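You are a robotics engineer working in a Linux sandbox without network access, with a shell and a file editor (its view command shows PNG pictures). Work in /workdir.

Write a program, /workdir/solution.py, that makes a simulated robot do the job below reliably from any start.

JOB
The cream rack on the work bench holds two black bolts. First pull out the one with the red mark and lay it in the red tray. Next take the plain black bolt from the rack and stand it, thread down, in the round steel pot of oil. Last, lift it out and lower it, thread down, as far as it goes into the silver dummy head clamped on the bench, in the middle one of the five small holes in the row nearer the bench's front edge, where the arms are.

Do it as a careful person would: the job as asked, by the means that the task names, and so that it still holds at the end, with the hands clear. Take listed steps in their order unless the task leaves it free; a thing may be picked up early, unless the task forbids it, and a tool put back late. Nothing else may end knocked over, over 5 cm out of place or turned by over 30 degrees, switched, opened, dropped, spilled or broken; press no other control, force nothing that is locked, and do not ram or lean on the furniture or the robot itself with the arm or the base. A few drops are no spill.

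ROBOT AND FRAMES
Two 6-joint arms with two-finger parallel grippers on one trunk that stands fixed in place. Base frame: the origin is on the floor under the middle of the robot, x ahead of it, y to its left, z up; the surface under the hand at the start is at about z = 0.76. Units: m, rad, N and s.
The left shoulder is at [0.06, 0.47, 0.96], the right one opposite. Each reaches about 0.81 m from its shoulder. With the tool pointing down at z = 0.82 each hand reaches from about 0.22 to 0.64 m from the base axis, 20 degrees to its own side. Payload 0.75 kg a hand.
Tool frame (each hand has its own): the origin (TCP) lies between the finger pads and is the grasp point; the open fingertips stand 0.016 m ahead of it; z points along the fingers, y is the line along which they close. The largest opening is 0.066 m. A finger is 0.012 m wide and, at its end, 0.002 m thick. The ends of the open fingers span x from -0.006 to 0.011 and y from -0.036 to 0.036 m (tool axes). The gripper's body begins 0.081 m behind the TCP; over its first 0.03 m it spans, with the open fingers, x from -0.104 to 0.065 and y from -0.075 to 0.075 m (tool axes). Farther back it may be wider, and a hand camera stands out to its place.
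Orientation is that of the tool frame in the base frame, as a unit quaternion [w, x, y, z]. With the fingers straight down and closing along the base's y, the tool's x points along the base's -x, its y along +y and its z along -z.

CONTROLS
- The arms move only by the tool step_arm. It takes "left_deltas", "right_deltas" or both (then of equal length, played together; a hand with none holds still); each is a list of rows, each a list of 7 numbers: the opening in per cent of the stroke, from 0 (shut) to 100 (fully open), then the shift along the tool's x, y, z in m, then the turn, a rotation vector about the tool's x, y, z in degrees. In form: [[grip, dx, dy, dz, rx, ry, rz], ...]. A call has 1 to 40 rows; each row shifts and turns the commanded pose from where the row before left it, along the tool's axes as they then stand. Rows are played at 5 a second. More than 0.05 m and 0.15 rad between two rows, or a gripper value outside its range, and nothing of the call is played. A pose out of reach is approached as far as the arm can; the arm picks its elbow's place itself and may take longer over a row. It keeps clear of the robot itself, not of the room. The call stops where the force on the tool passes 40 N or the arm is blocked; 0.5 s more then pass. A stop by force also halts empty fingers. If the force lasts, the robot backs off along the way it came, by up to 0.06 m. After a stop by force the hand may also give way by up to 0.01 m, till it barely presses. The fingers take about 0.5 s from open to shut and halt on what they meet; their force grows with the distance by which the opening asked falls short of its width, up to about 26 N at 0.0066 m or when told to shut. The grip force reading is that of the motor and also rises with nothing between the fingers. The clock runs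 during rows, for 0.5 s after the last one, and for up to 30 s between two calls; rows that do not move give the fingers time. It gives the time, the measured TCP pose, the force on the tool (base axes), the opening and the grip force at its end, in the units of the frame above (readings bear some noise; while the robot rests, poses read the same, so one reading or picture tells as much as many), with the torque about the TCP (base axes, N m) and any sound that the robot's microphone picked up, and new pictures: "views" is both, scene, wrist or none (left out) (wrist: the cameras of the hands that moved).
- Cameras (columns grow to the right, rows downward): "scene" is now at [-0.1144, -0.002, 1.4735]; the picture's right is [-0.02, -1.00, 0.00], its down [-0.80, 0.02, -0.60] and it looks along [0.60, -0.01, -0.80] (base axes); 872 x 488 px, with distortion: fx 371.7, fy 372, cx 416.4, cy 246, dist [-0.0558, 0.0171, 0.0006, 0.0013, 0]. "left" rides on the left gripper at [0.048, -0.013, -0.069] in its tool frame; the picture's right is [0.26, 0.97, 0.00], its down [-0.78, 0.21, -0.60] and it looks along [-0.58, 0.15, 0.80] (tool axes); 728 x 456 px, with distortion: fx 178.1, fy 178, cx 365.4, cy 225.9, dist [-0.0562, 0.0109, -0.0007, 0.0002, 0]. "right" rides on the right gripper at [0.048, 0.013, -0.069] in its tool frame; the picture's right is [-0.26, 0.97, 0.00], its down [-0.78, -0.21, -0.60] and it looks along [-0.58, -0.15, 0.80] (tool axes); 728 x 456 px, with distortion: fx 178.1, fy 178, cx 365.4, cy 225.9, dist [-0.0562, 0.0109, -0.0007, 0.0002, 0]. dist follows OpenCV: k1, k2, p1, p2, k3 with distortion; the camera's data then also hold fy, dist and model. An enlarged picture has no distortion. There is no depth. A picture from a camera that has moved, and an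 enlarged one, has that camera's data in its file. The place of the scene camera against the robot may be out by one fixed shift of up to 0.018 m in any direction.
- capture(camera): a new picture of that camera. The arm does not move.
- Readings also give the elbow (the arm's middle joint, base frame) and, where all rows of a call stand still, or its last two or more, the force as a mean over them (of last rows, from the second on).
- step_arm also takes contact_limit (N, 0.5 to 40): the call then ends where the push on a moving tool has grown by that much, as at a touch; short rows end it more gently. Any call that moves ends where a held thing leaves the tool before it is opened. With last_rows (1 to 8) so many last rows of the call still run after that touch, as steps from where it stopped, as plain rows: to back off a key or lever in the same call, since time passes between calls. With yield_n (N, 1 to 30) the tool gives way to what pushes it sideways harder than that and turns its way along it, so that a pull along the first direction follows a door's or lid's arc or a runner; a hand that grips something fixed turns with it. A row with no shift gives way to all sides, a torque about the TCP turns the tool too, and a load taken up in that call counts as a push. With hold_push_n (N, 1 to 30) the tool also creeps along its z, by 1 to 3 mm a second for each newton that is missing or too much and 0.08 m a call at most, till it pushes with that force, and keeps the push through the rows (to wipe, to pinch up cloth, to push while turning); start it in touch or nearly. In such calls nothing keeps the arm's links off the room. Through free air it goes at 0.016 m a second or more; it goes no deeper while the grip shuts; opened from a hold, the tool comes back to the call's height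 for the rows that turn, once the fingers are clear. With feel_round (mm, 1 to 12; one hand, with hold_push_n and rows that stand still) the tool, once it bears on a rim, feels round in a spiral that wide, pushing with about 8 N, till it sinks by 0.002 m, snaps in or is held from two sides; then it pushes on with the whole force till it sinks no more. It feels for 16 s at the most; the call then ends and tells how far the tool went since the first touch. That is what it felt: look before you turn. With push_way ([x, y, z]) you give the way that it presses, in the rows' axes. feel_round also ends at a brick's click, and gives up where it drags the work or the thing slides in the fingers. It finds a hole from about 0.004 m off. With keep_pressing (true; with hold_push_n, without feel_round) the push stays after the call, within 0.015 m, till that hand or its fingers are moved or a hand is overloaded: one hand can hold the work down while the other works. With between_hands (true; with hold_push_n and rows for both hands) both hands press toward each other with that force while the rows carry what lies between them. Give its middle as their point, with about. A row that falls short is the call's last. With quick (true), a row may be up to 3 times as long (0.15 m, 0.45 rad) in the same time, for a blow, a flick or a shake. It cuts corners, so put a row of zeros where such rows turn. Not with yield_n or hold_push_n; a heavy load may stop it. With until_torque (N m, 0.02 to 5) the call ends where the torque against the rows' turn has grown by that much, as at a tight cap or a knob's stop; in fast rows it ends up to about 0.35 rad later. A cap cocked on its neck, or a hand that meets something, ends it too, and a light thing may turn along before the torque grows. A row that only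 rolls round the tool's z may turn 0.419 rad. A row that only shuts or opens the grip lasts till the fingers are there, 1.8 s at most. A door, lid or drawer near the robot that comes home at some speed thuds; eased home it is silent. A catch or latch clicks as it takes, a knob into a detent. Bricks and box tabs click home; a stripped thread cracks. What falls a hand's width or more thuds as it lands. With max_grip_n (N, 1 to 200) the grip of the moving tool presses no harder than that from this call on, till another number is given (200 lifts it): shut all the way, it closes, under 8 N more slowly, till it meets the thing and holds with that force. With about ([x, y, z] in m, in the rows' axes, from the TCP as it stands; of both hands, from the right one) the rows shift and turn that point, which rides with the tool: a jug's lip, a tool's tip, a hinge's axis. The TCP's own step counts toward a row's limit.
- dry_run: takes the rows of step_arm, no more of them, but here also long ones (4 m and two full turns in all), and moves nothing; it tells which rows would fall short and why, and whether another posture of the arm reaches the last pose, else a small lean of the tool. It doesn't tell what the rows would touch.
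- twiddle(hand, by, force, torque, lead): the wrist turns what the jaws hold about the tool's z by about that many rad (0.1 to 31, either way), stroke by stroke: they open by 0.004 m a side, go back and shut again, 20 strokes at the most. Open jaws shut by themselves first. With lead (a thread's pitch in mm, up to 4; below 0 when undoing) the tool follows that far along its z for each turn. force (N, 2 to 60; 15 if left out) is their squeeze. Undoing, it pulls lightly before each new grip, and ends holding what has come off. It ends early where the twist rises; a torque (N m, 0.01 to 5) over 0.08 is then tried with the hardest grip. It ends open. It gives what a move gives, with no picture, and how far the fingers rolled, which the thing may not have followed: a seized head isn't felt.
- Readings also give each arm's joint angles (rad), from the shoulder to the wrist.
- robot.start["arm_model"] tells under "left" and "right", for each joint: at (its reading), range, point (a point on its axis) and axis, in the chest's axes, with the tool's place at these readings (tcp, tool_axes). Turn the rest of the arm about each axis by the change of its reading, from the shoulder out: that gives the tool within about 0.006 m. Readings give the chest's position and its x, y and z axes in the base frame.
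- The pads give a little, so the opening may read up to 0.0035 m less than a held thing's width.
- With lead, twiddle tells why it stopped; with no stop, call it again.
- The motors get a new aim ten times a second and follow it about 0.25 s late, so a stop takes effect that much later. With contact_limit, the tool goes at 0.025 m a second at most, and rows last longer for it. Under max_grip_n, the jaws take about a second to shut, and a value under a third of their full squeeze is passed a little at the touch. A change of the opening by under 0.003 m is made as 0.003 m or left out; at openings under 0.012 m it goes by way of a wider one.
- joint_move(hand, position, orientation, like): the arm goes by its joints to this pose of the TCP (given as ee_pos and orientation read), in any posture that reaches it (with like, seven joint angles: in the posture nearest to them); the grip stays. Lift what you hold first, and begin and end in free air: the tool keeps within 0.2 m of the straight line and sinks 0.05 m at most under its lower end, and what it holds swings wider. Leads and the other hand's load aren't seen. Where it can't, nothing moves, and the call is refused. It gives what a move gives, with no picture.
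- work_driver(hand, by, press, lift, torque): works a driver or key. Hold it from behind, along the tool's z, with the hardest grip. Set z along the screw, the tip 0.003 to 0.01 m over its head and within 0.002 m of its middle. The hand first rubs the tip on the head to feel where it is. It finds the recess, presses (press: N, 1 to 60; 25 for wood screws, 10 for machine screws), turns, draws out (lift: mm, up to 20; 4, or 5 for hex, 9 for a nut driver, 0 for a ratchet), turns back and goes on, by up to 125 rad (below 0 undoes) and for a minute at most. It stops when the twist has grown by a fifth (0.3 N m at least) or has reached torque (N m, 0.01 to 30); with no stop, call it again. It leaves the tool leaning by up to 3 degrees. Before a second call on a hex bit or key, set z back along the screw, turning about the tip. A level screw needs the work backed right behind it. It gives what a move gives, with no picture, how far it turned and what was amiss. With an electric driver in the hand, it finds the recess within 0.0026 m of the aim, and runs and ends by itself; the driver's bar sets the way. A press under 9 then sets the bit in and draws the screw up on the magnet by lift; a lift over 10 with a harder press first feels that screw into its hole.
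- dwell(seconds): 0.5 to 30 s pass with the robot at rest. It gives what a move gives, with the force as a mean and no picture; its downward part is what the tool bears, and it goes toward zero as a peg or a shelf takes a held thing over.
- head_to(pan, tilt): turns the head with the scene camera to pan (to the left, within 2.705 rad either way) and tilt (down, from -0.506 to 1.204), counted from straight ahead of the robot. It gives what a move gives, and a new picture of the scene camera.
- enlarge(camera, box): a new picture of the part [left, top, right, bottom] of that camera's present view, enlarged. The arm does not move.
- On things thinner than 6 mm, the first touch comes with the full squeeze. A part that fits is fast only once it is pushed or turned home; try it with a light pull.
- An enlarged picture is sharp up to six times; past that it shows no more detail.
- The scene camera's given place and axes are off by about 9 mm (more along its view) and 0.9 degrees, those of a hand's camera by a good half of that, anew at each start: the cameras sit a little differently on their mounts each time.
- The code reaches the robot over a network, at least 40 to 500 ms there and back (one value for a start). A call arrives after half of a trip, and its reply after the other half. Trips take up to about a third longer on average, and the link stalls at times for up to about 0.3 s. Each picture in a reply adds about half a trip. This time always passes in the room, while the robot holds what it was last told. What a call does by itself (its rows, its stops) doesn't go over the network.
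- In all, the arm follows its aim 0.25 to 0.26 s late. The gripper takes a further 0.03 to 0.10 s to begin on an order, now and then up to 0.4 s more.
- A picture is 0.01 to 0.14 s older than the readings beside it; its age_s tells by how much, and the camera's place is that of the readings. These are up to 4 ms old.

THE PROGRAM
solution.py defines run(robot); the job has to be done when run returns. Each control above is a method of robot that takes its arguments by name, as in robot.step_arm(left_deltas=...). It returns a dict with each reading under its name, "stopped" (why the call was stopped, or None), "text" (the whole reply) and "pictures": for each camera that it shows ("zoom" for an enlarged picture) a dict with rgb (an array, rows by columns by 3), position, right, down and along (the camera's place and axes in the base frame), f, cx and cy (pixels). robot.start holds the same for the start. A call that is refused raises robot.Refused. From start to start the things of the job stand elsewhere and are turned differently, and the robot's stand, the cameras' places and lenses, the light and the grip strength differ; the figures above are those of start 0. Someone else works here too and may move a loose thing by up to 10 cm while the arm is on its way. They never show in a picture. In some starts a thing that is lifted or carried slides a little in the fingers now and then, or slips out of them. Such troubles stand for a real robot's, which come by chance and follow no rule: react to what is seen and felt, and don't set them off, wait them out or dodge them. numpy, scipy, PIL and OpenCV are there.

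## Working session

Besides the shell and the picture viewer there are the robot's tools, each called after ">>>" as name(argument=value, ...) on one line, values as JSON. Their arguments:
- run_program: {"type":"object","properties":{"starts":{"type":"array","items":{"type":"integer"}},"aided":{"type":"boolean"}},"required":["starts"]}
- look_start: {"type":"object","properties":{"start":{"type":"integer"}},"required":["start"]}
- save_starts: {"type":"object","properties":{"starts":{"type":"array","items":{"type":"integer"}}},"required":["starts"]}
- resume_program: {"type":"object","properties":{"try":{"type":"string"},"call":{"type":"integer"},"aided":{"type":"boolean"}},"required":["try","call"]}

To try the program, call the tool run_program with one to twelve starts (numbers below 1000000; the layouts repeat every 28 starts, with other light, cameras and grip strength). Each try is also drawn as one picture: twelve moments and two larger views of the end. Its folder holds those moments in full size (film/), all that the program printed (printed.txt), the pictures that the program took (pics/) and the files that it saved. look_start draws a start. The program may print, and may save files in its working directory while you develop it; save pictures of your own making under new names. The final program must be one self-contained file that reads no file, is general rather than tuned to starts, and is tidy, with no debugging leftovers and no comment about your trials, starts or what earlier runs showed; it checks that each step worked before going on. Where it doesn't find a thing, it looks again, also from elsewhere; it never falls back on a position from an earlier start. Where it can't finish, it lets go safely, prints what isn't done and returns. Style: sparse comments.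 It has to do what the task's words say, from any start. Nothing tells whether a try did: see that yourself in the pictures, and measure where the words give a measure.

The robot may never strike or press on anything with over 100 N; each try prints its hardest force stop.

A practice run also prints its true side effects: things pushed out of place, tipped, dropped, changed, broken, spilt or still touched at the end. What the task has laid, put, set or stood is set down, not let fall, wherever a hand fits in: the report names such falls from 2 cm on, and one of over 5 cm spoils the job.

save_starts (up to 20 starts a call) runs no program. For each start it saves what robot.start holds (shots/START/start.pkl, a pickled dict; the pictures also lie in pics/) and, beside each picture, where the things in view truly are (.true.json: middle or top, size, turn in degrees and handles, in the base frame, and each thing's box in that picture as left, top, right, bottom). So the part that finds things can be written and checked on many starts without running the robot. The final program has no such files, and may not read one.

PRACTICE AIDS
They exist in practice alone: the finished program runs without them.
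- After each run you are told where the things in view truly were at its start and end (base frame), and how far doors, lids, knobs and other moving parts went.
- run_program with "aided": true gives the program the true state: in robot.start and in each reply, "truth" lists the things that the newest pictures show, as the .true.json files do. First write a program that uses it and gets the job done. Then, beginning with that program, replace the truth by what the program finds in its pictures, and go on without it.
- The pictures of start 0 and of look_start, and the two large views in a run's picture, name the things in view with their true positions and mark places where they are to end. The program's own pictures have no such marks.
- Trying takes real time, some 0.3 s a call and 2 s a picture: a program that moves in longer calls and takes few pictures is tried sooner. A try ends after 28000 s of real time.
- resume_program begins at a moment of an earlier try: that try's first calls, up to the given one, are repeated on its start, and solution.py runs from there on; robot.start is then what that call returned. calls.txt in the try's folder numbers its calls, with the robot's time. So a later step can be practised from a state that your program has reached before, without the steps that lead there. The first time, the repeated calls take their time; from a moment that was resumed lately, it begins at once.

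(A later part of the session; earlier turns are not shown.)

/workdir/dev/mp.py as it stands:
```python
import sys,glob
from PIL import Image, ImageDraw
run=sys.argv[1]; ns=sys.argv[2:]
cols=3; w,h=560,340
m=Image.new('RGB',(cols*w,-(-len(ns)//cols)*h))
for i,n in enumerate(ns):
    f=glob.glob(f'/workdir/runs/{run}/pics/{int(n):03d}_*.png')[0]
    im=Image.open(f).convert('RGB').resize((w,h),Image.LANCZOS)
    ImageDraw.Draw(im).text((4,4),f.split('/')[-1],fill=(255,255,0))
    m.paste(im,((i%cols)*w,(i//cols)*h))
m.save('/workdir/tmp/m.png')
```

>>> run_program(starts=[7022,7052,7081,7110,7139,7141,7171,7202,7233,7264,7295,7326])

```text
start 7022: the program ran to its end; ended at 396 s after 202 calls; force stops 0; side effects: none; picture: runs/064_start7022/film.png
truly, at the start (base frame, m): red-marked reject bolt middle [0.55, -0.312, 0.837], turned 48.0 degrees; reject tray top [0.33, 0.201, 0.764], turned 156.0 degrees; head bolt middle [0.5, -0.268, 0.837], turned -90.0 degrees; steel oil pot middle [0.394, -0.263, 0.79], turned -162.0 degrees; black run-in button middle [0.515, -0.403, 0.836], slid to -0.0 (shut 0.0, open 0.004); green run-out button middle [0.515, -0.463, 0.836], slid to -0.0 (shut 0.0, open 0.004); red parts tray middle [0.33, 0.201, 0.78], turned 156.0 degrees; dummy head on the bench middle [0.63, 0.033, 0.843], turned -90.0 degrees; main switch middle [0.655, -0.433, 0.844], turned to 90.0 degrees (shut 0.0, open 90.0); bolt rack middle [0.6, -0.29, 0.79], turned -90.0 degrees; probe tool zero button middle [0.518, 0.403, 1.016], slid to -0.0 (shut 0.0, open 0.004); red emergency stop button middle [0.75, -0.433, 0.857], slid to 0.0 (shut 0.0, open 0.008); right seat foot middle [0.52, 0.391, 0.89], slid to -0.0 (shut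 0.0, open 0.003); probe tool slide switch middle [0.518, 0.447, 1.016], slid to 0.0 (shut 0.0, open 0.012)
truly, at the end (base frame, m): red-marked reject bolt middle [0.328, 0.208, 0.771], turned 69.0 degrees; reject tray top [0.33, 0.201, 0.764], turned 156.0 degrees; head bolt middle [0.582, 0.044, 0.843], turned -105.0 degrees; steel oil pot middle [0.394, -0.263, 0.79], turned -162.0 degrees; probe tool zero button middle [0.518, 0.403, 1.016], slid to -0.0 (shut 0.0, open 0.004); probe tool slide switch middle [0.518, 0.447, 1.016], slid to 0.0 (shut 0.0, open 0.012); multi-probe tool middle [0.531, 0.535, 0.973], turned -90.0 degrees; fourth probe middle [0.52, 0.439, 0.845], slid to -0.0 (shut 0.0, open 0.014); black run-in button middle [0.515, -0.403, 0.836], slid to -0.0 (shut 0.0, open 0.004); green run-out button middle [0.515, -0.463, 0.836], slid to -0.0 (shut 0.0, open 0.004); third probe middle [0.52, 0.535, 0.845], slid to -0.0 (shut 0.0, open 0.014); red parts tray middle [0.33, 0.201, 0.78], turned 156.0 degrees; second probe middle [0.52, 0.631, 0.845], slid to -0.0 (shut 0.0, open 0.014); main switch middle [0.655, -0.433, 0.844], turned to 90.0 degrees (shut 0.0, open 90.0)
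truly, parts that move: black run-in button slides from 0 (shut) to 4 (open) mm: -0 at the start, -0 to -0 on the way, -0 at the end; green run-out button slides from 0 (shut) to 4 (open) mm: -0 at the start, -0 to -0 on the way, -0 at the end; main switch turns from 0 (shut) to 90 (open) degrees: 90 at the start, 90 to 90 on the way, 90 at the end; probe tool zero button slides from 0 (shut) to 4 (open) mm: -0 at the start, -0 to -0 on the way, -0 at the end; red emergency stop button slides from 0 (shut) to 8 (open) mm: 0 at the start, 0 to 0 on the way, 0 at the end; right seat foot slides from 0 (shut) to 3 (open) mm: -0 at the start, -0 to -0 on the way, -0 at the end; probe tool slide switch slides from 0 (shut) to 12 (open) mm: 0 at the start, 0 to 0 on the way, 0 at the end; fourth probe slides from 0 (shut) to 14 (open) mm: -0 at the start, -0 to -0 on the way, -0 at the end
Done

start 7052: the program ran to its end; ended at 387 s after 179 calls; force stops 0; side effects: none; picture: runs/064_start7052/film.png
truly, at the start (base frame, m): red-marked reject bolt middle [0.55, -0.312, 0.837], turned 48.0 degrees; reject tray top [0.369, 0.063, 0.764], turned 59.0 degrees; head bolt middle [0.5, -0.268, 0.837], turned -90.0 degrees; steel oil pot middle [0.283, -0.151, 0.79], turned -1.0 degrees; black run-in button middle [0.515, -0.403, 0.836], slid to -0.0 (shut 0.0, open 0.004); green run-out button middle [0.515, -0.463, 0.836], slid to -0.0 (shut 0.0, open 0.004); bolt rack middle [0.6, -0.29, 0.79], turned -90.0 degrees; red parts tray middle [0.369, 0.063, 0.78], turned 59.0 degrees; main switch middle [0.655, -0.433, 0.844], turned to 90.0 degrees (shut 0.0, open 90.0); red emergency stop button middle [0.75, -0.433, 0.857], slid to 0.0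 (shut 0.0, open 0.008); dummy head on the bench middle [0.63, 0.033, 0.843], turned -90.0 degrees; probe tool zero button middle [0.518, 0.403, 1.016], slid to -0.0 (shut 0.0, open 0.004)
truly, at the end (base frame, m): red-marked reject bolt middle [0.368, 0.065, 0.771], turned -26.0 degrees; reject tray top [0.369, 0.063, 0.764], turned 59.0 degrees; head bolt middle [0.583, 0.045, 0.843], turned -29.0 degrees; steel oil pot middle [0.283, -0.151, 0.79], turned -1.0 degrees; probe tool zero button middle [0.518, 0.403, 1.016], slid to -0.0 (shut 0.0, open 0.004); probe tool slide switch middle [0.518, 0.447, 1.016], slid to 0.0 (shut 0.0, open 0.012); multi-probe tool middle [0.531, 0.535, 0.973], turned -90.0 degrees; right seat foot middle [0.52, 0.391, 0.89], slid to -0.0 (shut 0.0, open 0.003); black run-in button middle [0.515, -0.403, 0.836], slid to -0.0 (shut 0.0, open 0.004); fourth probe middle [0.52, 0.439, 0.845], slid to -0.0 (shut 0.0, open 0.014); green run-out button middle [0.515, -0.463, 0.836], slid to -0.0 (shut 0.0, open 0.004); third probe middle [0.52, 0.535, 0.845], slid to -0.0 (shut 0.0, open 0.014); second probe middle [0.52, 0.631, 0.845], slid to -0.0 (shut 0.0, open 0.014); main switch middle [0.655, -0.433, 0.844], turned to 90.0 degrees (shut 0.0, open 90.0)
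truly, parts that move: black run-in button slides from 0 (shut) to 4 (open) mm: -0 at the start, -0 to -0 on the way, -0 at the end; green run-out button slides from 0 (shut) to 4 (open) mm: -0 at the start, -0 to -0 on the way, -0 at the end; main switch turns from 0 (shut) to 90 (open) degrees: 90 at the start, 90 to 90 on the way, 90 at the end; red emergency stop button slides from 0 (shut) to 8 (open) mm: 0 at the start, 0 to 0 on the way, 0 at the end; probe tool zero button slides from 0 (shut) to 4 (open) mm: -0 at the start, -0 to -0 on the way, -0 at the end; probe tool slide switch slides from 0 (shut) to 12 (open) mm: 0 at the start, 0 to 0 on the way, 0 at the end; right seat foot slides from 0 (shut) to 3 (open) mm: -0 at the start, -0 to -0 on the way, -0 at the end; fourth probe slides from 0 (shut) to 14 (open) mm: -0 at the start, -0 to -0 on the way, -0 at the end
Done

start 7081: the program ran to its end; ended at 431 s after 197 calls; force stops 0; side effects: none; picture: runs/064_start7081/film.png
truly, at the start (base frame, m): red-marked reject bolt middle [0.55, -0.312, 0.837], turned 48.0 degrees; reject tray top [0.338, 0.206, 0.764], turned 107.0 degrees; head bolt middle [0.5, -0.268, 0.837], turned -90.0 degrees; steel oil pot middle [0.402, -0.108, 0.79], turned -11.0 degrees; black run-in button middle [0.515, -0.403, 0.836], slid to -0.0 (shut 0.0, open 0.004); red parts tray middle [0.338, 0.206, 0.78], turned 107.0 degrees; green run-out button middle [0.515, -0.463, 0.836], slid to -0.0 (shut 0.0, open 0.004); bolt rack middle [0.6, -0.29, 0.79], turned -90.0 degrees; main switch middle [0.655, -0.433, 0.844], turned to 90.0 degrees (shut 0.0, open 90.0); dummy head on the bench middle [0.63, 0.033, 0.843], turned -90.0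 degrees; probe tool zero button middle [0.518, 0.403, 1.016], slid to -0.0 (shut 0.0, open 0.004)
truly, at the end (base frame, m): red-marked reject bolt middle [0.341, 0.211, 0.771], turned 20.0 degrees; reject tray top [0.338, 0.206, 0.764], turned 107.0 degrees; head bolt middle [0.582, 0.046, 0.843], turned -49.0 degrees; steel oil pot middle [0.402, -0.108, 0.79], turned -11.0 degrees; probe tool zero button middle [0.518, 0.403, 1.016], slid to -0.0 (shut 0.0, open 0.004); probe tool slide switch middle [0.518, 0.447, 1.016], slid to 0.0 (shut 0.0, open 0.012); multi-probe tool middle [0.531, 0.535, 0.973], turned -90.0 degrees; right seat foot middle [0.52, 0.391, 0.89], slid to -0.0 (shut 0.0, open 0.003); fourth probe middle [0.52, 0.439, 0.845], slid to -0.0 (shut 0.0, open 0.014); black run-in button middle [0.515, -0.403, 0.836], slid to -0.0 (shut 0.0, open 0.004); green run-out button middle [0.515, -0.463, 0.836], slid to -0.0 (shut 0.0, open 0.004); third probe middle [0.52, 0.535, 0.845], slid to -0.0 (shut 0.0, open 0.014); red parts tray middle [0.338, 0.206, 0.78], turned 107.0 degrees; second probe middle [0.52, 0.631, 0.845], slid to -0.0 (shut 0.0, open 0.014); left seat foot middle [0.52, 0.679, 0.89], slid to -0.0 (shut 0.0, open 0.003); main switch middle [0.655, -0.433, 0.844], turned to 90.0 degrees (shut 0.0, open 90.0)
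truly, parts that move: black run-in button slides from 0 (shut) to 4 (open) mm: -0 at the start, -0 to -0 on the way, -0 at the end; green run-out button slides from 0 (shut) to 4 (open) mm: -0 at the start, -0 to -0 on the way, -0 at the end; main switch turns from 0 (shut) to 90 (open) degrees: 90 at the start, 90 to 90 on the way, 90 at the end; probe tool zero button slides from 0 (shut) to 4 (open) mm: -0 at the start, -0 to -0 on the way, -0 at the end; probe tool slide switch slides from 0 (shut) to 12 (open) mm: 0 at the start, 0 to 0 on the way, 0 at the end; right seat foot slides from 0 (shut) to 3 (open) mm: -0 at the start, -0 to -0 on the way, -0 at the end; fourth probe slides from 0 (shut) to 14 (open) mm: -0 at the start, -0 to -0 on the way, -0 at the end; third probe slides from 0 (shut) to 14 (open) mm: -0 at the start, -0 to -0 on the way, -0 at the end
Done

start 7110: the program ran to its end; ended at 390 s after 183 calls; force stops 0; side effects: none; picture: runs/064_start7110/film.png
truly, at the start (base frame, m): red-marked reject bolt middle [0.55, -0.312, 0.837], turned 48.0 degrees; reject tray top [0.363, 0.06, 0.764], turned 66.0 degrees; head bolt middle [0.5, -0.268, 0.837], turned -90.0 degrees; steel oil pot middle [0.435, -0.115, 0.79], turned 169.0 degrees; red parts tray middle [0.363, 0.06, 0.78], turned 66.0 degrees; dummy head on the bench middle [0.63, 0.033, 0.843], turned -90.0 degrees; black run-in button middle [0.515, -0.402, 0.836], slid to -0.0 (shut 0.0, open 0.004); green run-out button middle [0.515, -0.462, 0.836], slid to -0.0 (shut 0.0, open 0.004); bolt rack middle [0.6, -0.29, 0.79], turned -90.0 degrees; probe tool zero button middle [0.518, 0.403, 1.016], slid to -0.0 (shut 0.0, open 0.004); main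 switch middle [0.655, -0.432, 0.844], turned to 90.0 degrees (shut 0.0, open 90.0); probe tool slide switch middle [0.518, 0.447, 1.016], slid to 0.0 (shut 0.0, open 0.012)
truly, at the end (base frame, m): red-marked reject bolt middle [0.365, 0.056, 0.771], turned 173.0 degrees; reject tray top [0.363, 0.06, 0.764], turned 66.0 degrees; head bolt middle [0.583, 0.044, 0.843], turned -59.0 degrees; steel oil pot middle [0.435, -0.115, 0.79], turned 169.0 degrees; probe tool zero button middle [0.518, 0.403, 1.016], slid to -0.0 (shut 0.0, open 0.004); probe tool slide switch middle [0.518, 0.447, 1.016], slid to 0.0 (shut 0.0, open 0.012); multi-probe tool middle [0.531, 0.535, 0.973], turned -90.0 degrees; fourth probe middle [0.52, 0.439, 0.845], slid to -0.0 (shut 0.0, open 0.014); black run-in button middle [0.515, -0.402, 0.836], slid to -0.0 (shut 0.0, open 0.004); green run-out button middle [0.515, -0.462, 0.836], slid to -0.0 (shut 0.0, open 0.004); third probe middle [0.52, 0.535, 0.845], slid to -0.0 (shut 0.0, open 0.014); second probe middle [0.52, 0.631, 0.845], slid to -0.0 (shut 0.0, open 0.014); main switch middle [0.655, -0.432, 0.844], turned to 90.0 degrees (shut 0.0, open 90.0)
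truly, parts that move: black run-in button slides from 0 (shut) to 4 (open) mm: -0 at the start, -0 to -0 on the way, -0 at the end; green run-out button slides from 0 (shut) to 4 (open) mm: -0 at the start, -0 to -0 on the way, -0 at the end; probe tool zero button slides from 0 (shut) to 4 (open) mm: -0 at the start, -0 to -0 on the way, -0 at the end; main switch turns from 0 (shut) to 90 (open) degrees: 90 at the start, 90 to 90 on the way, 90 at the end; probe tool slide switch slides from 0 (shut) to 12 (open) mm: 0 at the start, 0 to 0 on the way, 0 at the end; fourth probe slides from 0 (shut) to 14 (open) mm: -0 at the start, -0 to -0 on the way, -0 at the end; third probe slides from 0 (shut) to 14 (open) mm: -0 at the start, -0 to -0 on the way, -0 at the end; second probe slides from 0 (shut) to 14 (open) mm: -0 at the start, -0 to -0 on the way, -0 at the end
Done

start 7139: the program ran to its end; ended at 769 s after 285 calls; force stops 0; side effects: none; picture: runs/064_start7139/film.png
truly, at the start (base frame, m): red-marked reject bolt middle [0.55, -0.212, 0.837], turned 48.0 degrees; reject tray top [0.39, 0.096, 0.764], turned -1.0 degrees; head bolt middle [0.5, -0.168, 0.837], turned -90.0 degrees; steel oil pot middle [0.291, -0.056, 0.79], turned -56.0 degrees; red parts tray middle [0.39, 0.096, 0.78], turned -1.0 degrees; black run-in button middle [0.515, -0.302, 0.836], slid to -0.0 (shut 0.0, open 0.004); green run-out button middle [0.515, -0.362, 0.836], slid to -0.0 (shut 0.0, open 0.004); dummy head on the bench middle [0.63, 0.133, 0.843], turned -90.0 degrees; bolt rack middle [0.6, -0.19, 0.79], turned -90.0 degrees; main switch middle [0.655, -0.332, 0.844], turned to 90.0 degrees (shut 0.0, open 90.0); probe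 tool zero button middle [0.518, 0.503, 1.016], slid to -0.0 (shut 0.0, open 0.004); right seat foot middle [0.52, 0.491, 0.89], slid to -0.0 (shut 0.0, open 0.003)
truly, at the end (base frame, m): red-marked reject bolt middle [0.397, 0.105, 0.771], turned -86.0 degrees; reject tray top [0.39, 0.096, 0.764], turned -2.0 degrees; head bolt middle [0.582, 0.145, 0.843], turned 0.0 degrees; steel oil pot middle [0.291, -0.056, 0.79], turned -56.0 degrees; probe tool zero button middle [0.518, 0.503, 1.016], slid to -0.0 (shut 0.0, open 0.004); multi-probe tool middle [0.531, 0.635, 0.973], turned -90.0 degrees; green run-out button middle [0.515, -0.362, 0.836], slid to -0.0 (shut 0.0, open 0.004); fourth probe middle [0.52, 0.539, 0.845], slid to -0.0 (shut 0.0, open 0.014); black run-in button middle [0.515, -0.302, 0.836], slid to -0.0 (shut 0.0, open 0.004); third probe middle [0.52, 0.635, 0.845], slid to -0.0 (shut 0.0, open 0.014)
truly, parts that move: black run-in button slides from 0 (shut) to 4 (open) mm: -0 at the start, -0 to -0 on the way, -0 at the end; green run-out button slides from 0 (shut) to 4 (open) mm: -0 at the start, -0 to -0 on the way, -0 at the end; main switch turns from 0 (shut) to 90 (open) degrees: 90 at the start, 90 to 90 on the way, 90 at the end; probe tool zero button slides from 0 (shut) to 4 (open) mm: -0 at the start, -0 to -0 on the way, -0 at the end; right seat foot slides from 0 (shut) to 3 (open) mm: -0 at the start, -0 to -0 on the way, -0 at the end; probe tool slide switch slides from 0 (shut) to 12 (open) mm: 0 at the start, 0 to 0 on the way, 0 at the end; fourth probe slides from 0 (shut) to 14 (open) mm: -0 at the start, -0 to -0 on the way, -0 at the end; third probe slides from 0 (shut) to 14 (open) mm: -0 at the start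, -0 to -0 on the way, -0 at the end
Done

start 7141: the program ran to its end; ended at 403 s after 209 calls; force stops 0; side effects: none; picture: runs/064_start7141/film.png
truly, at the start (base frame, m): red-marked reject bolt middle [0.55, -0.312, 0.837], turned 48.0 degrees; reject tray top [0.374, -0.024, 0.764], turned 118.0 degrees; head bolt middle [0.5, -0.268, 0.837], turned -90.0 degrees; steel oil pot middle [0.358, -0.262, 0.79], turned 61.0 degrees; red parts tray middle [0.374, -0.024, 0.78], turned 118.0 degrees; dummy head on the bench middle [0.63, 0.033, 0.843], turned -90.0 degrees
truly, at the end (base frame, m): red-marked reject bolt middle [0.379, -0.019, 0.771], turned -148.0 degrees; reject tray top [0.374, -0.024, 0.764], turned 118.0 degrees; head bolt middle [0.583, 0.045, 0.843], turned -105.0 degrees; steel oil pot middle [0.358, -0.262, 0.79], turned 61.0 degrees; probe tool zero button middle [0.518, 0.403, 1.016], slid to -0.0 (shut 0.0, open 0.004); probe tool slide switch middle [0.518, 0.447, 1.016], slid to 0.0 (shut 0.0, open 0.012); multi-probe tool middle [0.531, 0.535, 0.973], turned -90.0 degrees; right seat foot middle [0.52, 0.391, 0.89], slid to -0.0 (shut 0.0, open 0.003); black run-in button middle [0.515, -0.403, 0.836], slid to -0.0 (shut 0.0, open 0.004); fourth probe middle [0.52, 0.439, 0.845], slid to -0.0 (shut 0.0, open 0.014); green run-out button middle [0.515, -0.463, 0.836], slid to -0.0 (shut 0.0, open 0.004); third probe middle [0.52, 0.535, 0.845], slid to -0.0 (shut 0.0, open 0.014); second probe middle [0.52, 0.631, 0.845], slid to -0.0 (shut 0.0, open 0.014); main switch middle [0.655, -0.433, 0.844], turned to 90.0 degrees (shut 0.0, open 90.0)
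truly, parts that move: black run-in button slides from 0 (shut) to 4 (open) mm: -0 at the start, -0 to -0 on the way, -0 at the end; green run-out button slides from 0 (shut) to 4 (open) mm: -0 at the start, -0 to -0 on the way, -0 at the end; main switch turns from 0 (shut) to 90 (open) degrees: 90 at the start, 90 to 90 on the way, 90 at the end; probe tool zero button slides from 0 (shut) to 4 (open) mm: -0 at the start, -0 to -0 on the way, -0 at the end; probe tool slide switch slides from 0 (shut) to 12 (open) mm: 0 at the start, 0 to 0 on the way, 0 at the end; fourth probe slides from 0 (shut) to 14 (open) mm: -0 at the start, -0 to -0 on the way, -0 at the end; third probe slides from 0 (shut) to 14 (open) mm: -0 at the start, -0 to -0 on the way, -0 at the end; second probe slides from 0 (shut) to 14 (open) mm: -0 at the start, -0 to -0 on the way, -0 at the end
Trouble: the plain bolt sticks in the hole
Done

start 7171: the program ran to its end; ended at 452 s after 203 calls; force stops 0; side effects: none; picture: runs/064_start7171/film.png
truly, at the start (base frame, m): red-marked reject bolt middle [0.55, -0.262, 0.837], turned 48.0 degrees; reject tray top [0.369, 0.197, 0.764], turned -67.0 degrees; head bolt middle [0.5, -0.218, 0.837], turned -90.0 degrees; steel oil pot middle [0.292, -0.131, 0.79], turned 41.0 degrees; red parts tray middle [0.369, 0.197, 0.78], turned -67.0 degrees; dummy head on the bench middle [0.63, 0.083, 0.843], turned -90.0 degrees
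truly, at the end (base frame, m): red-marked reject bolt middle [0.371, 0.202, 0.771], turned 27.0 degrees; reject tray top [0.369, 0.197, 0.764], turned -67.0 degrees; head bolt middle [0.582, 0.095, 0.843], turned -15.0 degrees; steel oil pot middle [0.292, -0.131, 0.79], turned 41.0 degrees; probe tool zero button middle [0.518, 0.453, 1.016], slid to -0.0 (shut 0.0, open 0.004); probe tool slide switch middle [0.518, 0.497, 1.016], slid to 0.0 (shut 0.0, open 0.012); multi-probe tool middle [0.531, 0.585, 0.973], turned -90.0 degrees; green run-out button middle [0.515, -0.412, 0.836], slid to -0.0 (shut 0.0, open 0.004); fourth probe middle [0.52, 0.489, 0.845], slid to -0.0 (shut 0.0, open 0.014); black run-in button middle [0.515, -0.352, 0.836], slid to -0.0 (shut 0.0, open 0.004); third probe middle [0.52, 0.585, 0.845], slid to -0.0 (shut 0.0, open 0.014); red parts tray middle [0.369, 0.197, 0.78], turned -67.0 degrees; second probe middle [0.52, 0.681, 0.845], slid to -0.0 (shut 0.0, open 0.014); main switch middle [0.655, -0.382, 0.844], turned to 90.0 degrees (shut 0.0, open 90.0)
truly, parts that move: green run-out button slides from 0 (shut) to 4 (open) mm: -0 at the start, -0 to -0 on the way, -0 at the end; black run-in button slides from 0 (shut) to 4 (open) mm: -0 at the start, -0 to -0 on the way, -0 at the end; main switch turns from 0 (shut) to 90 (open) degrees: 90 at the start, 90 to 90 on the way, 90 at the end; right seat foot slides from 0 (shut) to 3 (open) mm: -0 at the start, -0 to -0 on the way, -0 at the end; fourth probe slides from 0 (shut) to 14 (open) mm: -0 at the start, -0 to -0 on the way, -0 at the end; third probe slides from 0 (shut) to 14 (open) mm: -0 at the start, -0 to -0 on the way, -0 at the end; second probe slides from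 0 (shut) to 14 (open) mm: -0 at the start, -0 to -0 on the way, -0 at the end; probe tool zero button slides from 0 (shut) to 4 (open) mm: -0 at the start, -0 to -0 on the way, -0 at the end
Done

start 7202: the program ran to its end; ended at 448 s after 209 calls; force stops 0; side effects: none; picture: runs/064_start7202/film.png
truly, at the start (base frame, m): red-marked reject bolt middle [0.55, -0.212, 0.837], turned 48.0 degrees; reject tray top [0.369, 0.305, 0.764], turned 176.0 degrees; head bolt middle [0.5, -0.168, 0.837], turned -90.0 degrees; steel oil pot middle [0.418, 0.036, 0.79], turned -20.0 degrees; black run-in button middle [0.515, -0.302, 0.836], slid to -0.0 (shut 0.0, open 0.004); green run-out button middle [0.515, -0.362, 0.836], slid to -0.0 (shut 0.0, open 0.004); bolt rack middle [0.6, -0.19, 0.79], turned -90.0 degrees; red parts tray middle [0.369, 0.305, 0.78], turned 176.0 degrees; main switch middle [0.655, -0.332, 0.844], turned to 90.0 degrees (shut 0.0, open 90.0); dummy head on the bench middle [0.63, 0.133, 0.843], turned -90.0 degrees
truly, at the end (base frame, m): red-marked reject bolt middle [0.372, 0.294, 0.771], turned -92.0 degrees; reject tray top [0.369, 0.305, 0.764], turned 176.0 degrees; head bolt middle [0.583, 0.145, 0.843], turned -46.0 degrees; steel oil pot middle [0.418, 0.036, 0.79], turned -20.0 degrees; probe tool zero button middle [0.518, 0.503, 1.016], slid to -0.0 (shut 0.0, open 0.004); probe tool slide switch middle [0.518, 0.547, 1.016], slid to 0.0 (shut 0.0, open 0.012); right seat foot middle [0.52, 0.491, 0.89], slid to -0.0 (shut 0.0, open 0.003); multi-probe tool middle [0.531, 0.635, 0.973], turned -90.0 degrees; green run-out button middle [0.515, -0.362, 0.836], slid to -0.0 (shut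 0.0, open 0.004); red parts tray middle [0.369, 0.305, 0.78], turned 176.0 degrees; fourth probe middle [0.52, 0.539, 0.845], slid to -0.0 (shut 0.0, open 0.014); black run-in button middle [0.515, -0.302, 0.836], slid to -0.0 (shut 0.0, open 0.004); third probe middle [0.52, 0.635, 0.845], slid to -0.0 (shut 0.0, open 0.014)
truly, parts that move: black run-in button slides from 0 (shut) to 4 (open) mm: -0 at the start, -0 to -0 on the way, -0 at the end; green run-out button slides from 0 (shut) to 4 (open) mm: -0 at the start, -0 to -0 on the way, -0 at the end; main switch turns from 0 (shut) to 90 (open) degrees: 90 at the start, 90 to 90 on the way, 90 at the end; probe tool zero button slides from 0 (shut) to 4 (open) mm: -0 at the start, -0 to -0 on the way, -0 at the end; fourth probe slides from 0 (shut) to 14 (open) mm: -0 at the start, -0 to -0 on the way, -0 at the end; third probe slides from 0 (shut) to 14 (open) mm: -0 at the start, -0 to -0 on the way, -0 at the end; probe tool slide switch slides from 0 (shut) to 12 (open) mm: 0 at the start, 0 to 0 on the way, 0 at the end; right seat foot slides from 0 (shut) to 3 (open) mm: -0 at the start, -0 to -0 on the way, -0 at the end
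Done

start 7233: the program ran to its end; ended at 328 s after 173 calls; force stops 0; side effects: none; picture: runs/064_start7233/film.png
truly, at the start (base frame, m): red-marked reject bolt middle [0.55, -0.312, 0.837], turned 48.0 degrees; reject tray top [0.388, 0.132, 0.764], turned -47.0 degrees; head bolt middle [0.5, -0.268, 0.837], turned -90.0 degrees; steel oil pot middle [0.363, -0.21, 0.79], turned 71.0 degrees; red parts tray middle [0.388, 0.132, 0.78], turned -47.0 degrees; dummy head on the bench middle [0.63, 0.033, 0.843], turned -90.0 degrees; black run-in button middle [0.515, -0.402, 0.836], slid to -0.0 (shut 0.0, open 0.004); green run-out button middle [0.515, -0.462, 0.836], slid to -0.0 (shut 0.0, open 0.004); probe tool slide switch middle [0.518, 0.447, 1.016], slid to 0.0 (shut 0.0, open 0.012); bolt rack middle [0.6, -0.29, 0.79], turned -90.0 degrees; main switch middle [0.655, -0.432, 0.844], turned to 90.0 degrees (shut 0.0, open 90.0)
truly, at the end (base frame, m): red-marked reject bolt middle [0.405, 0.157, 0.771], turned -134.0 degrees; reject tray top [0.388, 0.132, 0.764], turned -47.0 degrees; head bolt middle [0.582, 0.044, 0.843], turned -103.0 degrees; steel oil pot middle [0.363, -0.21, 0.79], turned 71.0 degrees; probe tool zero button middle [0.518, 0.403, 1.016], slid to -0.0 (shut 0.0, open 0.004); probe tool slide switch middle [0.518, 0.447, 1.016], slid to 0.0 (shut 0.0, open 0.012); multi-probe tool middle [0.531, 0.535, 0.973], turned -90.0 degrees; right seat foot middle [0.52, 0.391, 0.89], slid to -0.0 (shut 0.0, open 0.003); fourth probe middle [0.52, 0.439, 0.845], slid to -0.0 (shut 0.0, open 0.014); black run-in button middle [0.515, -0.402, 0.836], slid to -0.0 (shut 0.0, open 0.004); green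 run-out button middle [0.515, -0.462, 0.836], slid to -0.0 (shut 0.0, open 0.004); third probe middle [0.52, 0.535, 0.845], slid to -0.0 (shut 0.0, open 0.014); second probe middle [0.52, 0.631, 0.845], slid to -0.0 (shut 0.0, open 0.014); main switch middle [0.655, -0.432, 0.844], turned to 90.0 degrees (shut 0.0, open 90.0); red parts tray middle [0.388, 0.132, 0.78], turned -47.0 degrees
truly, parts that move: black run-in button slides from 0 (shut) to 4 (open) mm: -0 at the start, -0 to -0 on the way, -0 at the end; green run-out button slides from 0 (shut) to 4 (open) mm: -0 at the start, -0 to -0 on the way, -0 at the end; probe tool slide switch slides from 0 (shut) to 12 (open) mm: 0 at the start, 0 to 0 on the way, 0 at the end; main switch turns from 0 (shut) to 90 (open) degrees: 90 at the start, 90 to 90 on the way, 90 at the end; fourth probe slides from 0 (shut) to 14 (open) mm: -0 at the start, -0 to -0 on the way, -0 at the end; third probe slides from 0 (shut) to 14 (open) mm: -0 at the start, -0 to -0 on the way, -0 at the end; second probe slides from 0 (shut) to 14 (open) mm: -0 at the start, -0 to -0 on the way, -0 at the end; probe tool zero button slides from 0 (shut) to 4 (open) mm: -0 at the start, -0 to -0 on the way, -0 at the end
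Done

start 7264: the program ran to its end; ended at 387 s after 198 calls; force stops 0; side effects: none; picture: runs/064_start7264/film.png
truly, at the start (base frame, m): red-marked reject bolt middle [0.55, -0.312, 0.837], turned 48.0 degrees; reject tray top [0.377, 0.215, 0.764], turned -133.0 degrees; head bolt middle [0.5, -0.268, 0.837], turned -90.0 degrees; steel oil pot middle [0.306, -0.257, 0.79], turned -143.0 degrees; black run-in button middle [0.515, -0.402, 0.836], slid to -0.0 (shut 0.0, open 0.004); green run-out button middle [0.515, -0.462, 0.836], slid to -0.0 (shut 0.0, open 0.004); bolt rack middle [0.6, -0.29, 0.79], turned -90.0 degrees; main switch middle [0.655, -0.432, 0.844], turned to 90.0 degrees (shut 0.0, open 90.0); red parts tray middle [0.377, 0.215, 0.78], turned -133.0 degrees; red emergency stop button middle [0.75, -0.432, 0.857], slid to 0.0 (shut 0.0, open 0.008); dummy head on the bench middle [0.63, 0.033, 0.843], turned -90.0 degrees; probe tool zero button middle [0.518, 0.403, 1.016], slid to -0.0 (shut 0.0, open 0.004)
truly, at the end (base frame, m): red-marked reject bolt middle [0.375, 0.222, 0.771], turned -37.0 degrees; reject tray top [0.377, 0.215, 0.764], turned -133.0 degrees; head bolt middle [0.582, 0.044, 0.843], turned -106.0 degrees; steel oil pot middle [0.306, -0.257, 0.79], turned -143.0 degrees; dummy head on the bench front row third hole top [0.582, 0.045, 0.772], turned -90.0 degrees; probe tool zero button middle [0.518, 0.403, 1.016], slid to -0.0 (shut 0.0, open 0.004); probe tool slide switch middle [0.518, 0.447, 1.016], slid to 0.0 (shut 0.0, open 0.012); multi-probe tool middle [0.531, 0.535, 0.973], turned -90.0 degrees; black run-in button middle [0.515, -0.402, 0.836], slid to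 -0.0 (shut 0.0, open 0.004); fourth probe middle [0.52, 0.439, 0.845], slid to -0.0 (shut 0.0, open 0.014); green run-out button middle [0.515, -0.462, 0.836], slid to -0.0 (shut 0.0, open 0.004); third probe middle [0.52, 0.535, 0.845], slid to -0.0 (shut 0.0, open 0.014); red parts tray middle [0.377, 0.215, 0.78], turned -133.0 degrees; second probe middle [0.52, 0.631, 0.845], slid to -0.0 (shut 0.0, open 0.014); main switch middle [0.655, -0.432, 0.844], turned to 90.0 degrees (shut 0.0, open 90.0)
truly, parts that move: black run-in button slides from 0 (shut) to 4 (open) mm: -0 at the start, -0 to -0 on the way, -0 at the end; green run-out button slides from 0 (shut) to 4 (open) mm: -0 at the start, -0 to -0 on the way, -0 at the end; main switch turns from 0 (shut) to 90 (open) degrees: 90 at the start, 90 to 90 on the way, 90 at the end; red emergency stop button slides from 0 (shut) to 8 (open) mm: 0 at the start, 0 to 0 on the way, 0 at the end; probe tool zero button slides from 0 (shut) to 4 (open) mm: -0 at the start, -0 to -0 on the way, -0 at the end; probe tool slide switch slides from 0 (shut) to 12 (open) mm: 0 at the start, 0 to 0 on the way, 0 at the end; right seat foot slides from 0 (shut) to 3 (open) mm: -0 at the start, -0 to -0 on the way, -0 at the end; fourth probe slides from 0 (shut) to 14 (open) mm: -0 at the start, -0 to -0 on the way, -0 at the end
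Done

start 7295: the program ran to its end; ended at 585 s after 262 calls; force stops 0; side effects: none; picture: runs/064_start7295/film.png
truly, at the start (base frame, m): red-marked reject bolt middle [0.55, -0.312, 0.837], turned 48.0 degrees; reject tray top [0.321, 0.224, 0.764], turned 0.0 degrees; head bolt middle [0.5, -0.268, 0.837], turned -90.0 degrees; steel oil pot middle [0.305, -0.255, 0.79], turned 57.0 degrees; red parts tray middle [0.321, 0.224, 0.78], turned 0.0 degrees; dummy head on the bench middle [0.63, 0.033, 0.843], turned -90.0 degrees; fifth probe middle [0.52, 0.343, 0.845], slid to -0.0 (shut 0.0, open 0.014); right seat foot middle [0.52, 0.391, 0.89], slid to -0.0 (shut 0.0, open 0.003); black run-in button middle [0.515, -0.402, 0.836], slid to -0.0 (shut 0.0, open 0.004); green run-out button middle [0.515, -0.462, 0.836], slid to -0.0 (shut 0.0, open 0.004); fourth probe middle [0.52, 0.439, 0.845], slid to -0.0 (shut 0.0, open 0.014)
truly, at the end (base frame, m): red-marked reject bolt middle [0.317, 0.221, 0.771], turned 93.0 degrees; reject tray top [0.321, 0.224, 0.764], turned 0.0 degrees; head bolt middle [0.582, 0.044, 0.843], turned 106.0 degrees; steel oil pot middle [0.303, -0.259, 0.79], turned 56.0 degrees; probe tool zero button middle [0.518, 0.403, 1.016], slid to -0.0 (shut 0.0, open 0.004); probe tool slide switch middle [0.518, 0.447, 1.016], slid to 0.0 (shut 0.0, open 0.012); multi-probe tool middle [0.531, 0.535, 0.973], turned -90.0 degrees; right seat foot middle [0.52, 0.391, 0.89], slid to -0.0 (shut 0.0, open 0.003); black run-in button middle [0.515, -0.402, 0.836], slid to -0.0 (shut 0.0, open 0.004); green run-out button middle [0.515, -0.462, 0.836], slid to -0.0 (shut 0.0, open 0.004);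 fourth probe middle [0.52, 0.439, 0.845], slid to -0.0 (shut 0.0, open 0.014); fifth probe middle [0.52, 0.343, 0.845], slid to -0.0 (shut 0.0, open 0.014); third probe middle [0.52, 0.535, 0.845], slid to -0.0 (shut 0.0, open 0.014); red parts tray middle [0.321, 0.224, 0.78], turned 0.0 degrees; second probe middle [0.52, 0.631, 0.845], slid to -0.0 (shut 0.0, open 0.014); main switch middle [0.655, -0.432, 0.844], turned to 90.0 degrees (shut 0.0, open 90.0)
truly, parts that move: fifth probe slides from 0 (shut) to 14 (open) mm: -0 at the start, -0 to -0 on the way, -0 at the end; right seat foot slides from 0 (shut) to 3 (open) mm: -0 at the start, -0 to -0 on the way, -0 at the end; black run-in button slides from 0 (shut) to 4 (open) mm: -0 at the start, -0 to -0 on the way, -0 at the end; green run-out button slides from 0 (shut) to 4 (open) mm: -0 at the start, -0 to -0 on the way, -0 at the end; fourth probe slides from 0 (shut) to 14 (open) mm: -0 at the start, -0 to -0 on the way, -0 at the end; main switch turns from 0 (shut) to 90 (open) degrees: 90 at the start, 90 to 90 on the way, 90 at the end; third probe slides from 0 (shut) to 14 (open) mm: -0 at the start, -0 to -0 on the way, -0 at the end; second probe slides from 0 (shut) to 14 (open) mm: -0 at the start, -0 to -0 on the way, -0 at the end
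Trouble: the plain bolt does not show where it was let go
Done

start 7326: the program ran to its end; ended at 366 s after 179 calls; force stops 0; side effects: none; picture: runs/064_start7326/film.png
truly, at the start (base frame, m): red-marked reject bolt middle [0.55, -0.262, 0.837], turned 48.0 degrees; reject tray top [0.367, 0.067, 0.764], turned -71.0 degrees; head bolt middle [0.5, -0.218, 0.837], turned -90.0 degrees; steel oil pot middle [0.353, -0.182, 0.79], turned -35.0 degrees; red parts tray middle [0.367, 0.067, 0.78], turned -71.0 degrees; dummy head on the bench middle [0.63, 0.083, 0.843], turned -90.0 degrees
truly, at the end (base frame, m): red-marked reject bolt middle [0.367, 0.069, 0.771], turned -154.0 degrees; reject tray top [0.367, 0.067, 0.764], turned -71.0 degrees; head bolt middle [0.583, 0.095, 0.843], turned -45.0 degrees; steel oil pot middle [0.353, -0.182, 0.79], turned -35.0 degrees; probe tool zero button middle [0.518, 0.453, 1.016], slid to -0.0 (shut 0.0, open 0.004); probe tool slide switch middle [0.518, 0.497, 1.016], slid to 0.0 (shut 0.0, open 0.012); right seat foot middle [0.52, 0.441, 0.89], slid to -0.0 (shut 0.0, open 0.003); multi-probe tool middle [0.531, 0.585, 0.973], turned -90.0 degrees; fifth probe middle [0.52, 0.393, 0.845], slid to -0.0 (shut 0.0, open 0.014); green run-out button middle [0.515, -0.413, 0.836], slid to -0.0 (shut 0.0, open 0.004); fourth probe middle [0.52, 0.489, 0.845], slid to -0.0 (shut 0.0, open 0.014); black run-in button middle [0.515, -0.353, 0.836], slid to -0.0 (shut 0.0, open 0.004); third probe middle [0.52, 0.585, 0.845], slid to -0.0 (shut 0.0, open 0.014); second probe middle [0.52, 0.681, 0.845], slid to -0.0 (shut 0.0, open 0.014); main switch middle [0.655, -0.383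, 0.844], turned to 90.0 degrees (shut 0.0, open 90.0)
truly, parts that move: green run-out button slides from 0 (shut) to 4 (open) mm: -0 at the start, -0 to -0 on the way, -0 at the end; black run-in button slides from 0 (shut) to 4 (open) mm: -0 at the start, -0 to -0 on the way, -0 at the end; main switch turns from 0 (shut) to 90 (open) degrees: 90 at the start, 90 to 90 on the way, 90 at the end; probe tool zero button slides from 0 (shut) to 4 (open) mm: -0 at the start, -0 to -0 on the way, -0 at the end; probe tool slide switch slides from 0 (shut) to 12 (open) mm: 0 at the start, 0 to 0 on the way, 0 at the end; right seat foot slides from 0 (shut) to 3 (open) mm: -0 at the start, -0 to -0 on the way, -0 at the end; fourth probe slides from 0 (shut) to 14 (open) mm: -0 at the start, -0 to -0 on the way, -0 at the end; third probe slides from 0 (shut) to 14 (open) mm: -0 at the start, -0 to -0 on the way, -0 at the end
Done
```

```bash
cd /workdir && cp tmp/cand_062.py tmp/fallback_064.py; cat dev/potpics.py; python3 dev/potpics.py 064; for s in 7141 7295 7139; do echo $s; ls runs/064_start$s/pics | grep png | sed 's/.png//' | tr '\n' ' ' | cut -c250-; echo; done
```

```text
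import sys,glob,os
from PIL import Image, ImageDraw
def index(run):
    calls=[l.split() for l in open(run+'/calls.txt')]
    pics=sorted(p for p in glob.glob(run+'/pics/*.png') if not os.path.basename(p).startswith('000'))
    shots=[c for c in calls if c[3] in('enlarge','capture','head_to')]
    assert len(pics)==len(shots),(len(pics),len(shots))
    return calls,{int(c[0]):p for c,p in zip(shots,pics)}
if __name__=='__main__':
    ims=[]
    for run in sorted(glob.glob('/workdir/runs/%s_*'%sys.argv[1])):
        calls,pic=index(run)
        for a,b in zip(calls,calls[1:]):
            if b[3]=='dwell' and float(b[1])-float(a[1])>2.3 and a[3]=='step_arm':
                n=int(b[0]); d=next(int(c[0]) for c in calls[n:] if c[3]=='dwell')
                ims.append((os.path.basename(run),pic[d+2]))
    w,h=420,263;cols=4
    m=Image.new('RGB',(cols*w,-(-len(ims)//cols)*h))
    for i,(r,f) in enumerate(ims):
        im=Image.open(f).convert('RGB').rotate(180).resize((w,h),Image.LANCZOS)
        ImageDraw.Draw(im).text((4,4),r+' '+os.path.basename(f),fill=(255,255,0)); m.paste(im,((i%cols)*w,(i//cols)*h))
    m.save('/workdir/tmp/m2.png')
7141
zoom 111_zoom 114_zoom 115_zoom 122_zoom 124_zoom 125_zoom 133_zoom 134_zoom 142_zoom 144_zoom 145_zoom 150_zoom 151_zoom 158_zoom 160_zoom 161_zoom 166_zoom 167_zoom 177_zoom 178_zoom 186_zoom 187_zoom 194_zoom 195_zoom 199_zoom 200_zoom 203_zoom 207_zoom 208_zoom 213_zoom 214_zoom 220_zoom 221_zoom 235_zoom 236_zoom 237_zoom 239_zoom 241_zoom 242_zoom 243_zoom 246_zoom 248_zoom 

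7295
zoom 110_zoom 111_zoom 117_zoom 118_zoom 130_zoom 133_zoom 134_left 141_zoom 144_zoom 145_zoom 154_zoom 155_zoom 163_zoom 165_zoom 166_right 172_zoom 173_right 176_zoom 177_zoom 184_zoom 186_zoom 187_zoom 190_zoom 191_zoom 194_zoom 195_scene 196_zoom 201_zoom 207_zoom 211_zoom 212_zoom 221_zoom 222_zoom 226_scene 227_zoom 231_zoom 232_zoom 238_zoom 239_zoom 245_zoom 247_zoom 248_zoom 254_zoom 255_zoom 263_zoom 264_zoom 268_zoom 269_zoom 276_zoom 277_zoom 290_zoom 291_zoom 292_zoom 295_zoom 297_zoom 298_zoom 299_zoom 301_zoom 303_zoom 

7139
zoom 111_zoom 112_zoom 117_scene 118_zoom 124_zoom 125_right 131_zoom 137_zoom 138_zoom 143_scene 144_zoom 150_zoom 151_zoom 156_zoom 157_zoom 163_zoom 164_zoom 176_zoom 177_zoom 181_scene 182_zoom 186_zoom 187_left 193_zoom 198_zoom 199_zoom 203_scene 204_zoom 208_zoom 209_left 215_zoom 223_zoom 224_zoom 228_scene 229_zoom 231_zoom 232_zoom 237_zoom 238_zoom 246_zoom 248_zoom 249_right 254_zoom 255_right 262_zoom 264_zoom 265_zoom 273_zoom 274_zoom 282_zoom 283_zoom 287_zoom 289_left 295_zoom 296_zoom 301_zoom 302_zoom 315_zoom 316_zoom 317_zoom 319_zoom 322_zoom 323_zoom 324_zoom 326_zoom 328_zoom 
```

View /workdir/tmp/m2.png

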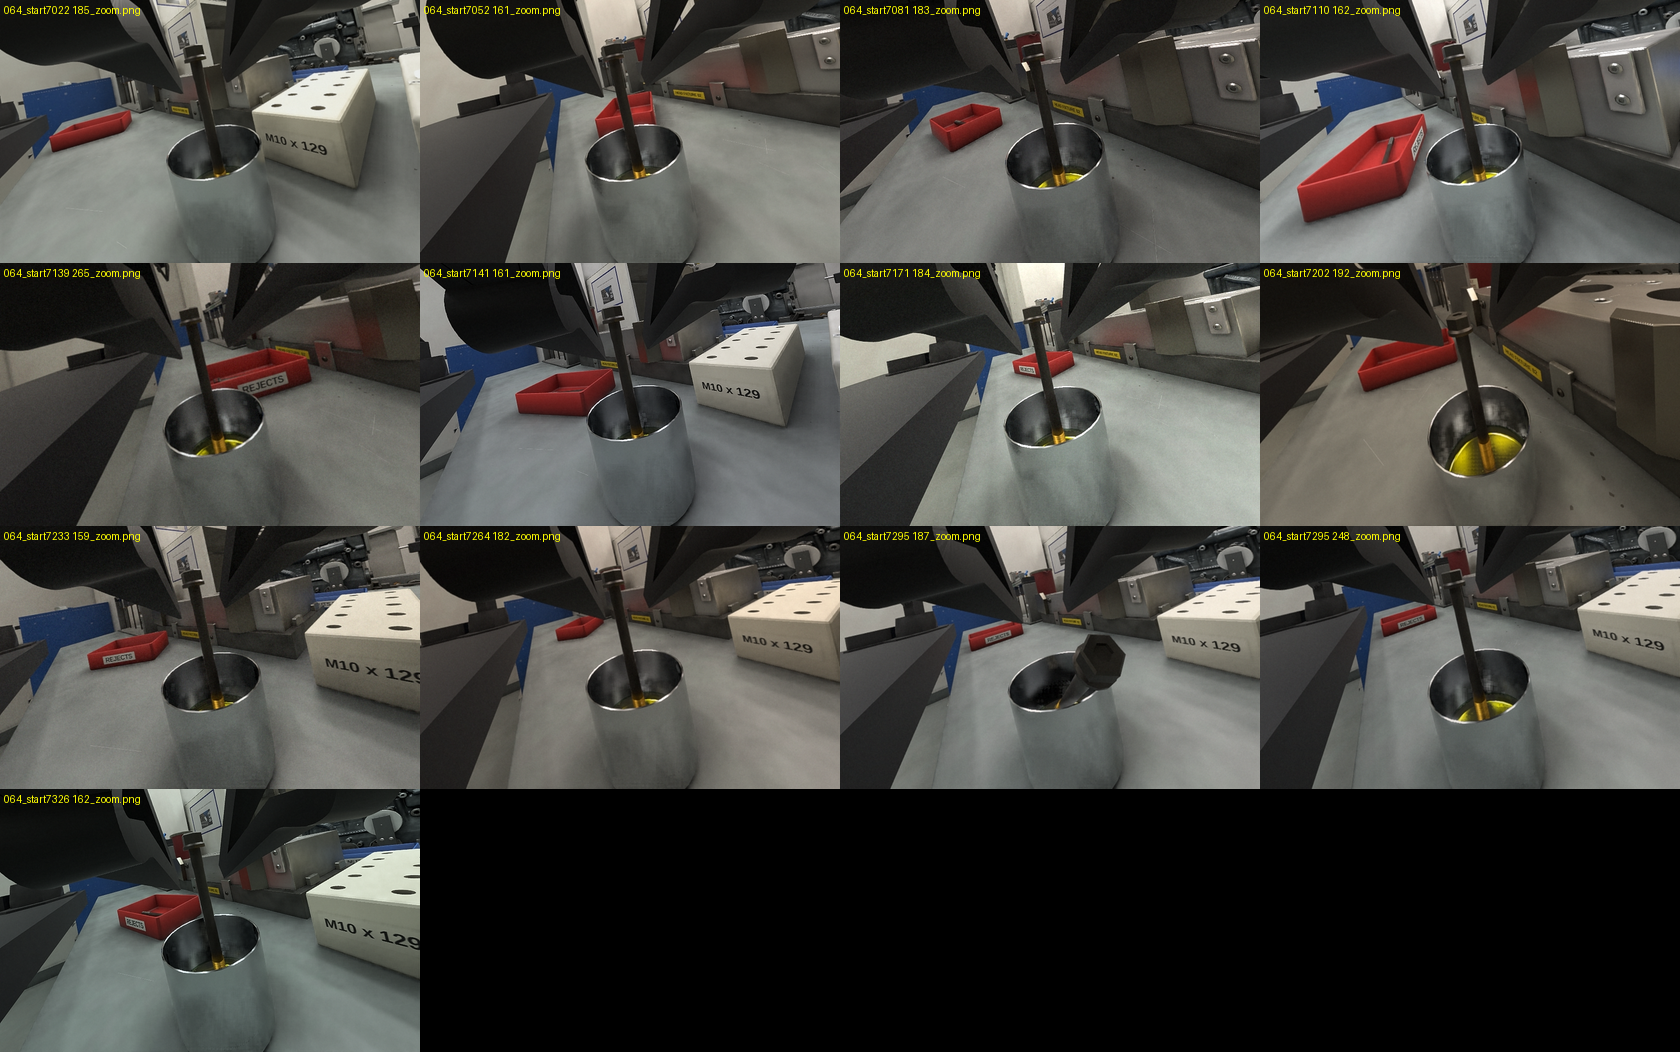

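```bash
cd /workdir && python3 dev/mp.py 064_start7139 111 112 125 137 138 150 151 156 157 163 164 176 177 187 198 199 209 223 && cp tmp/m.png tmp/m3.png; python3 dev/mp.py 064_start7141 186 187 194 195 207 208 213 214 220 221 235 237; sed -n '158,200p' runs/064_start7141/calls.txt | cut -c1-100 | tr '\n' ';'
```

```text
158 306.1 s step_arm;159 307.3 s dwell;160 307.3 s enlarge;161 307.7 s enlarge;162 312.2 s step_arm;163 314.6 s step_arm;164 316.8 s step_arm;165 316.8 s enlarge;166 322.9 s enlarge;167 324.5 s dwell;168 324.6 s enlarge;169 327.0 s step_arm;170 327.8 s joint_move;171 328.8 s dwell;172 328.9 s enlarge;173 329.3 s enlarge;174 339.0 s step_arm;175 339.8 s joint_move;176 340.9 s dwell;177 340.9 s enlarge;178 341.3 s enlarge;179 346.4 s step_arm;180 349.2 s step_arm;181 352.0 s step_arm;182 354.8 s step_arm;183 355.8 s dwell;184 355.9 s enlarge;185 356.3 s enlarge;186 360.8 s step_arm;187 363.0 s step_arm;188 365.2 s step_arm;189 367.1 s step_arm;190 368.5 s step_arm;191 370.1 s dwell;192 371.5 s step_arm;193 373.2 s step_arm;194 379.6 s step_arm;195 380.4 s joint_move;196 381.4 s dwell;197 381.5 s enlarge;198 382.4 s enlarge;199 388.1 s enlarge;200 389.7 s dwell;
```

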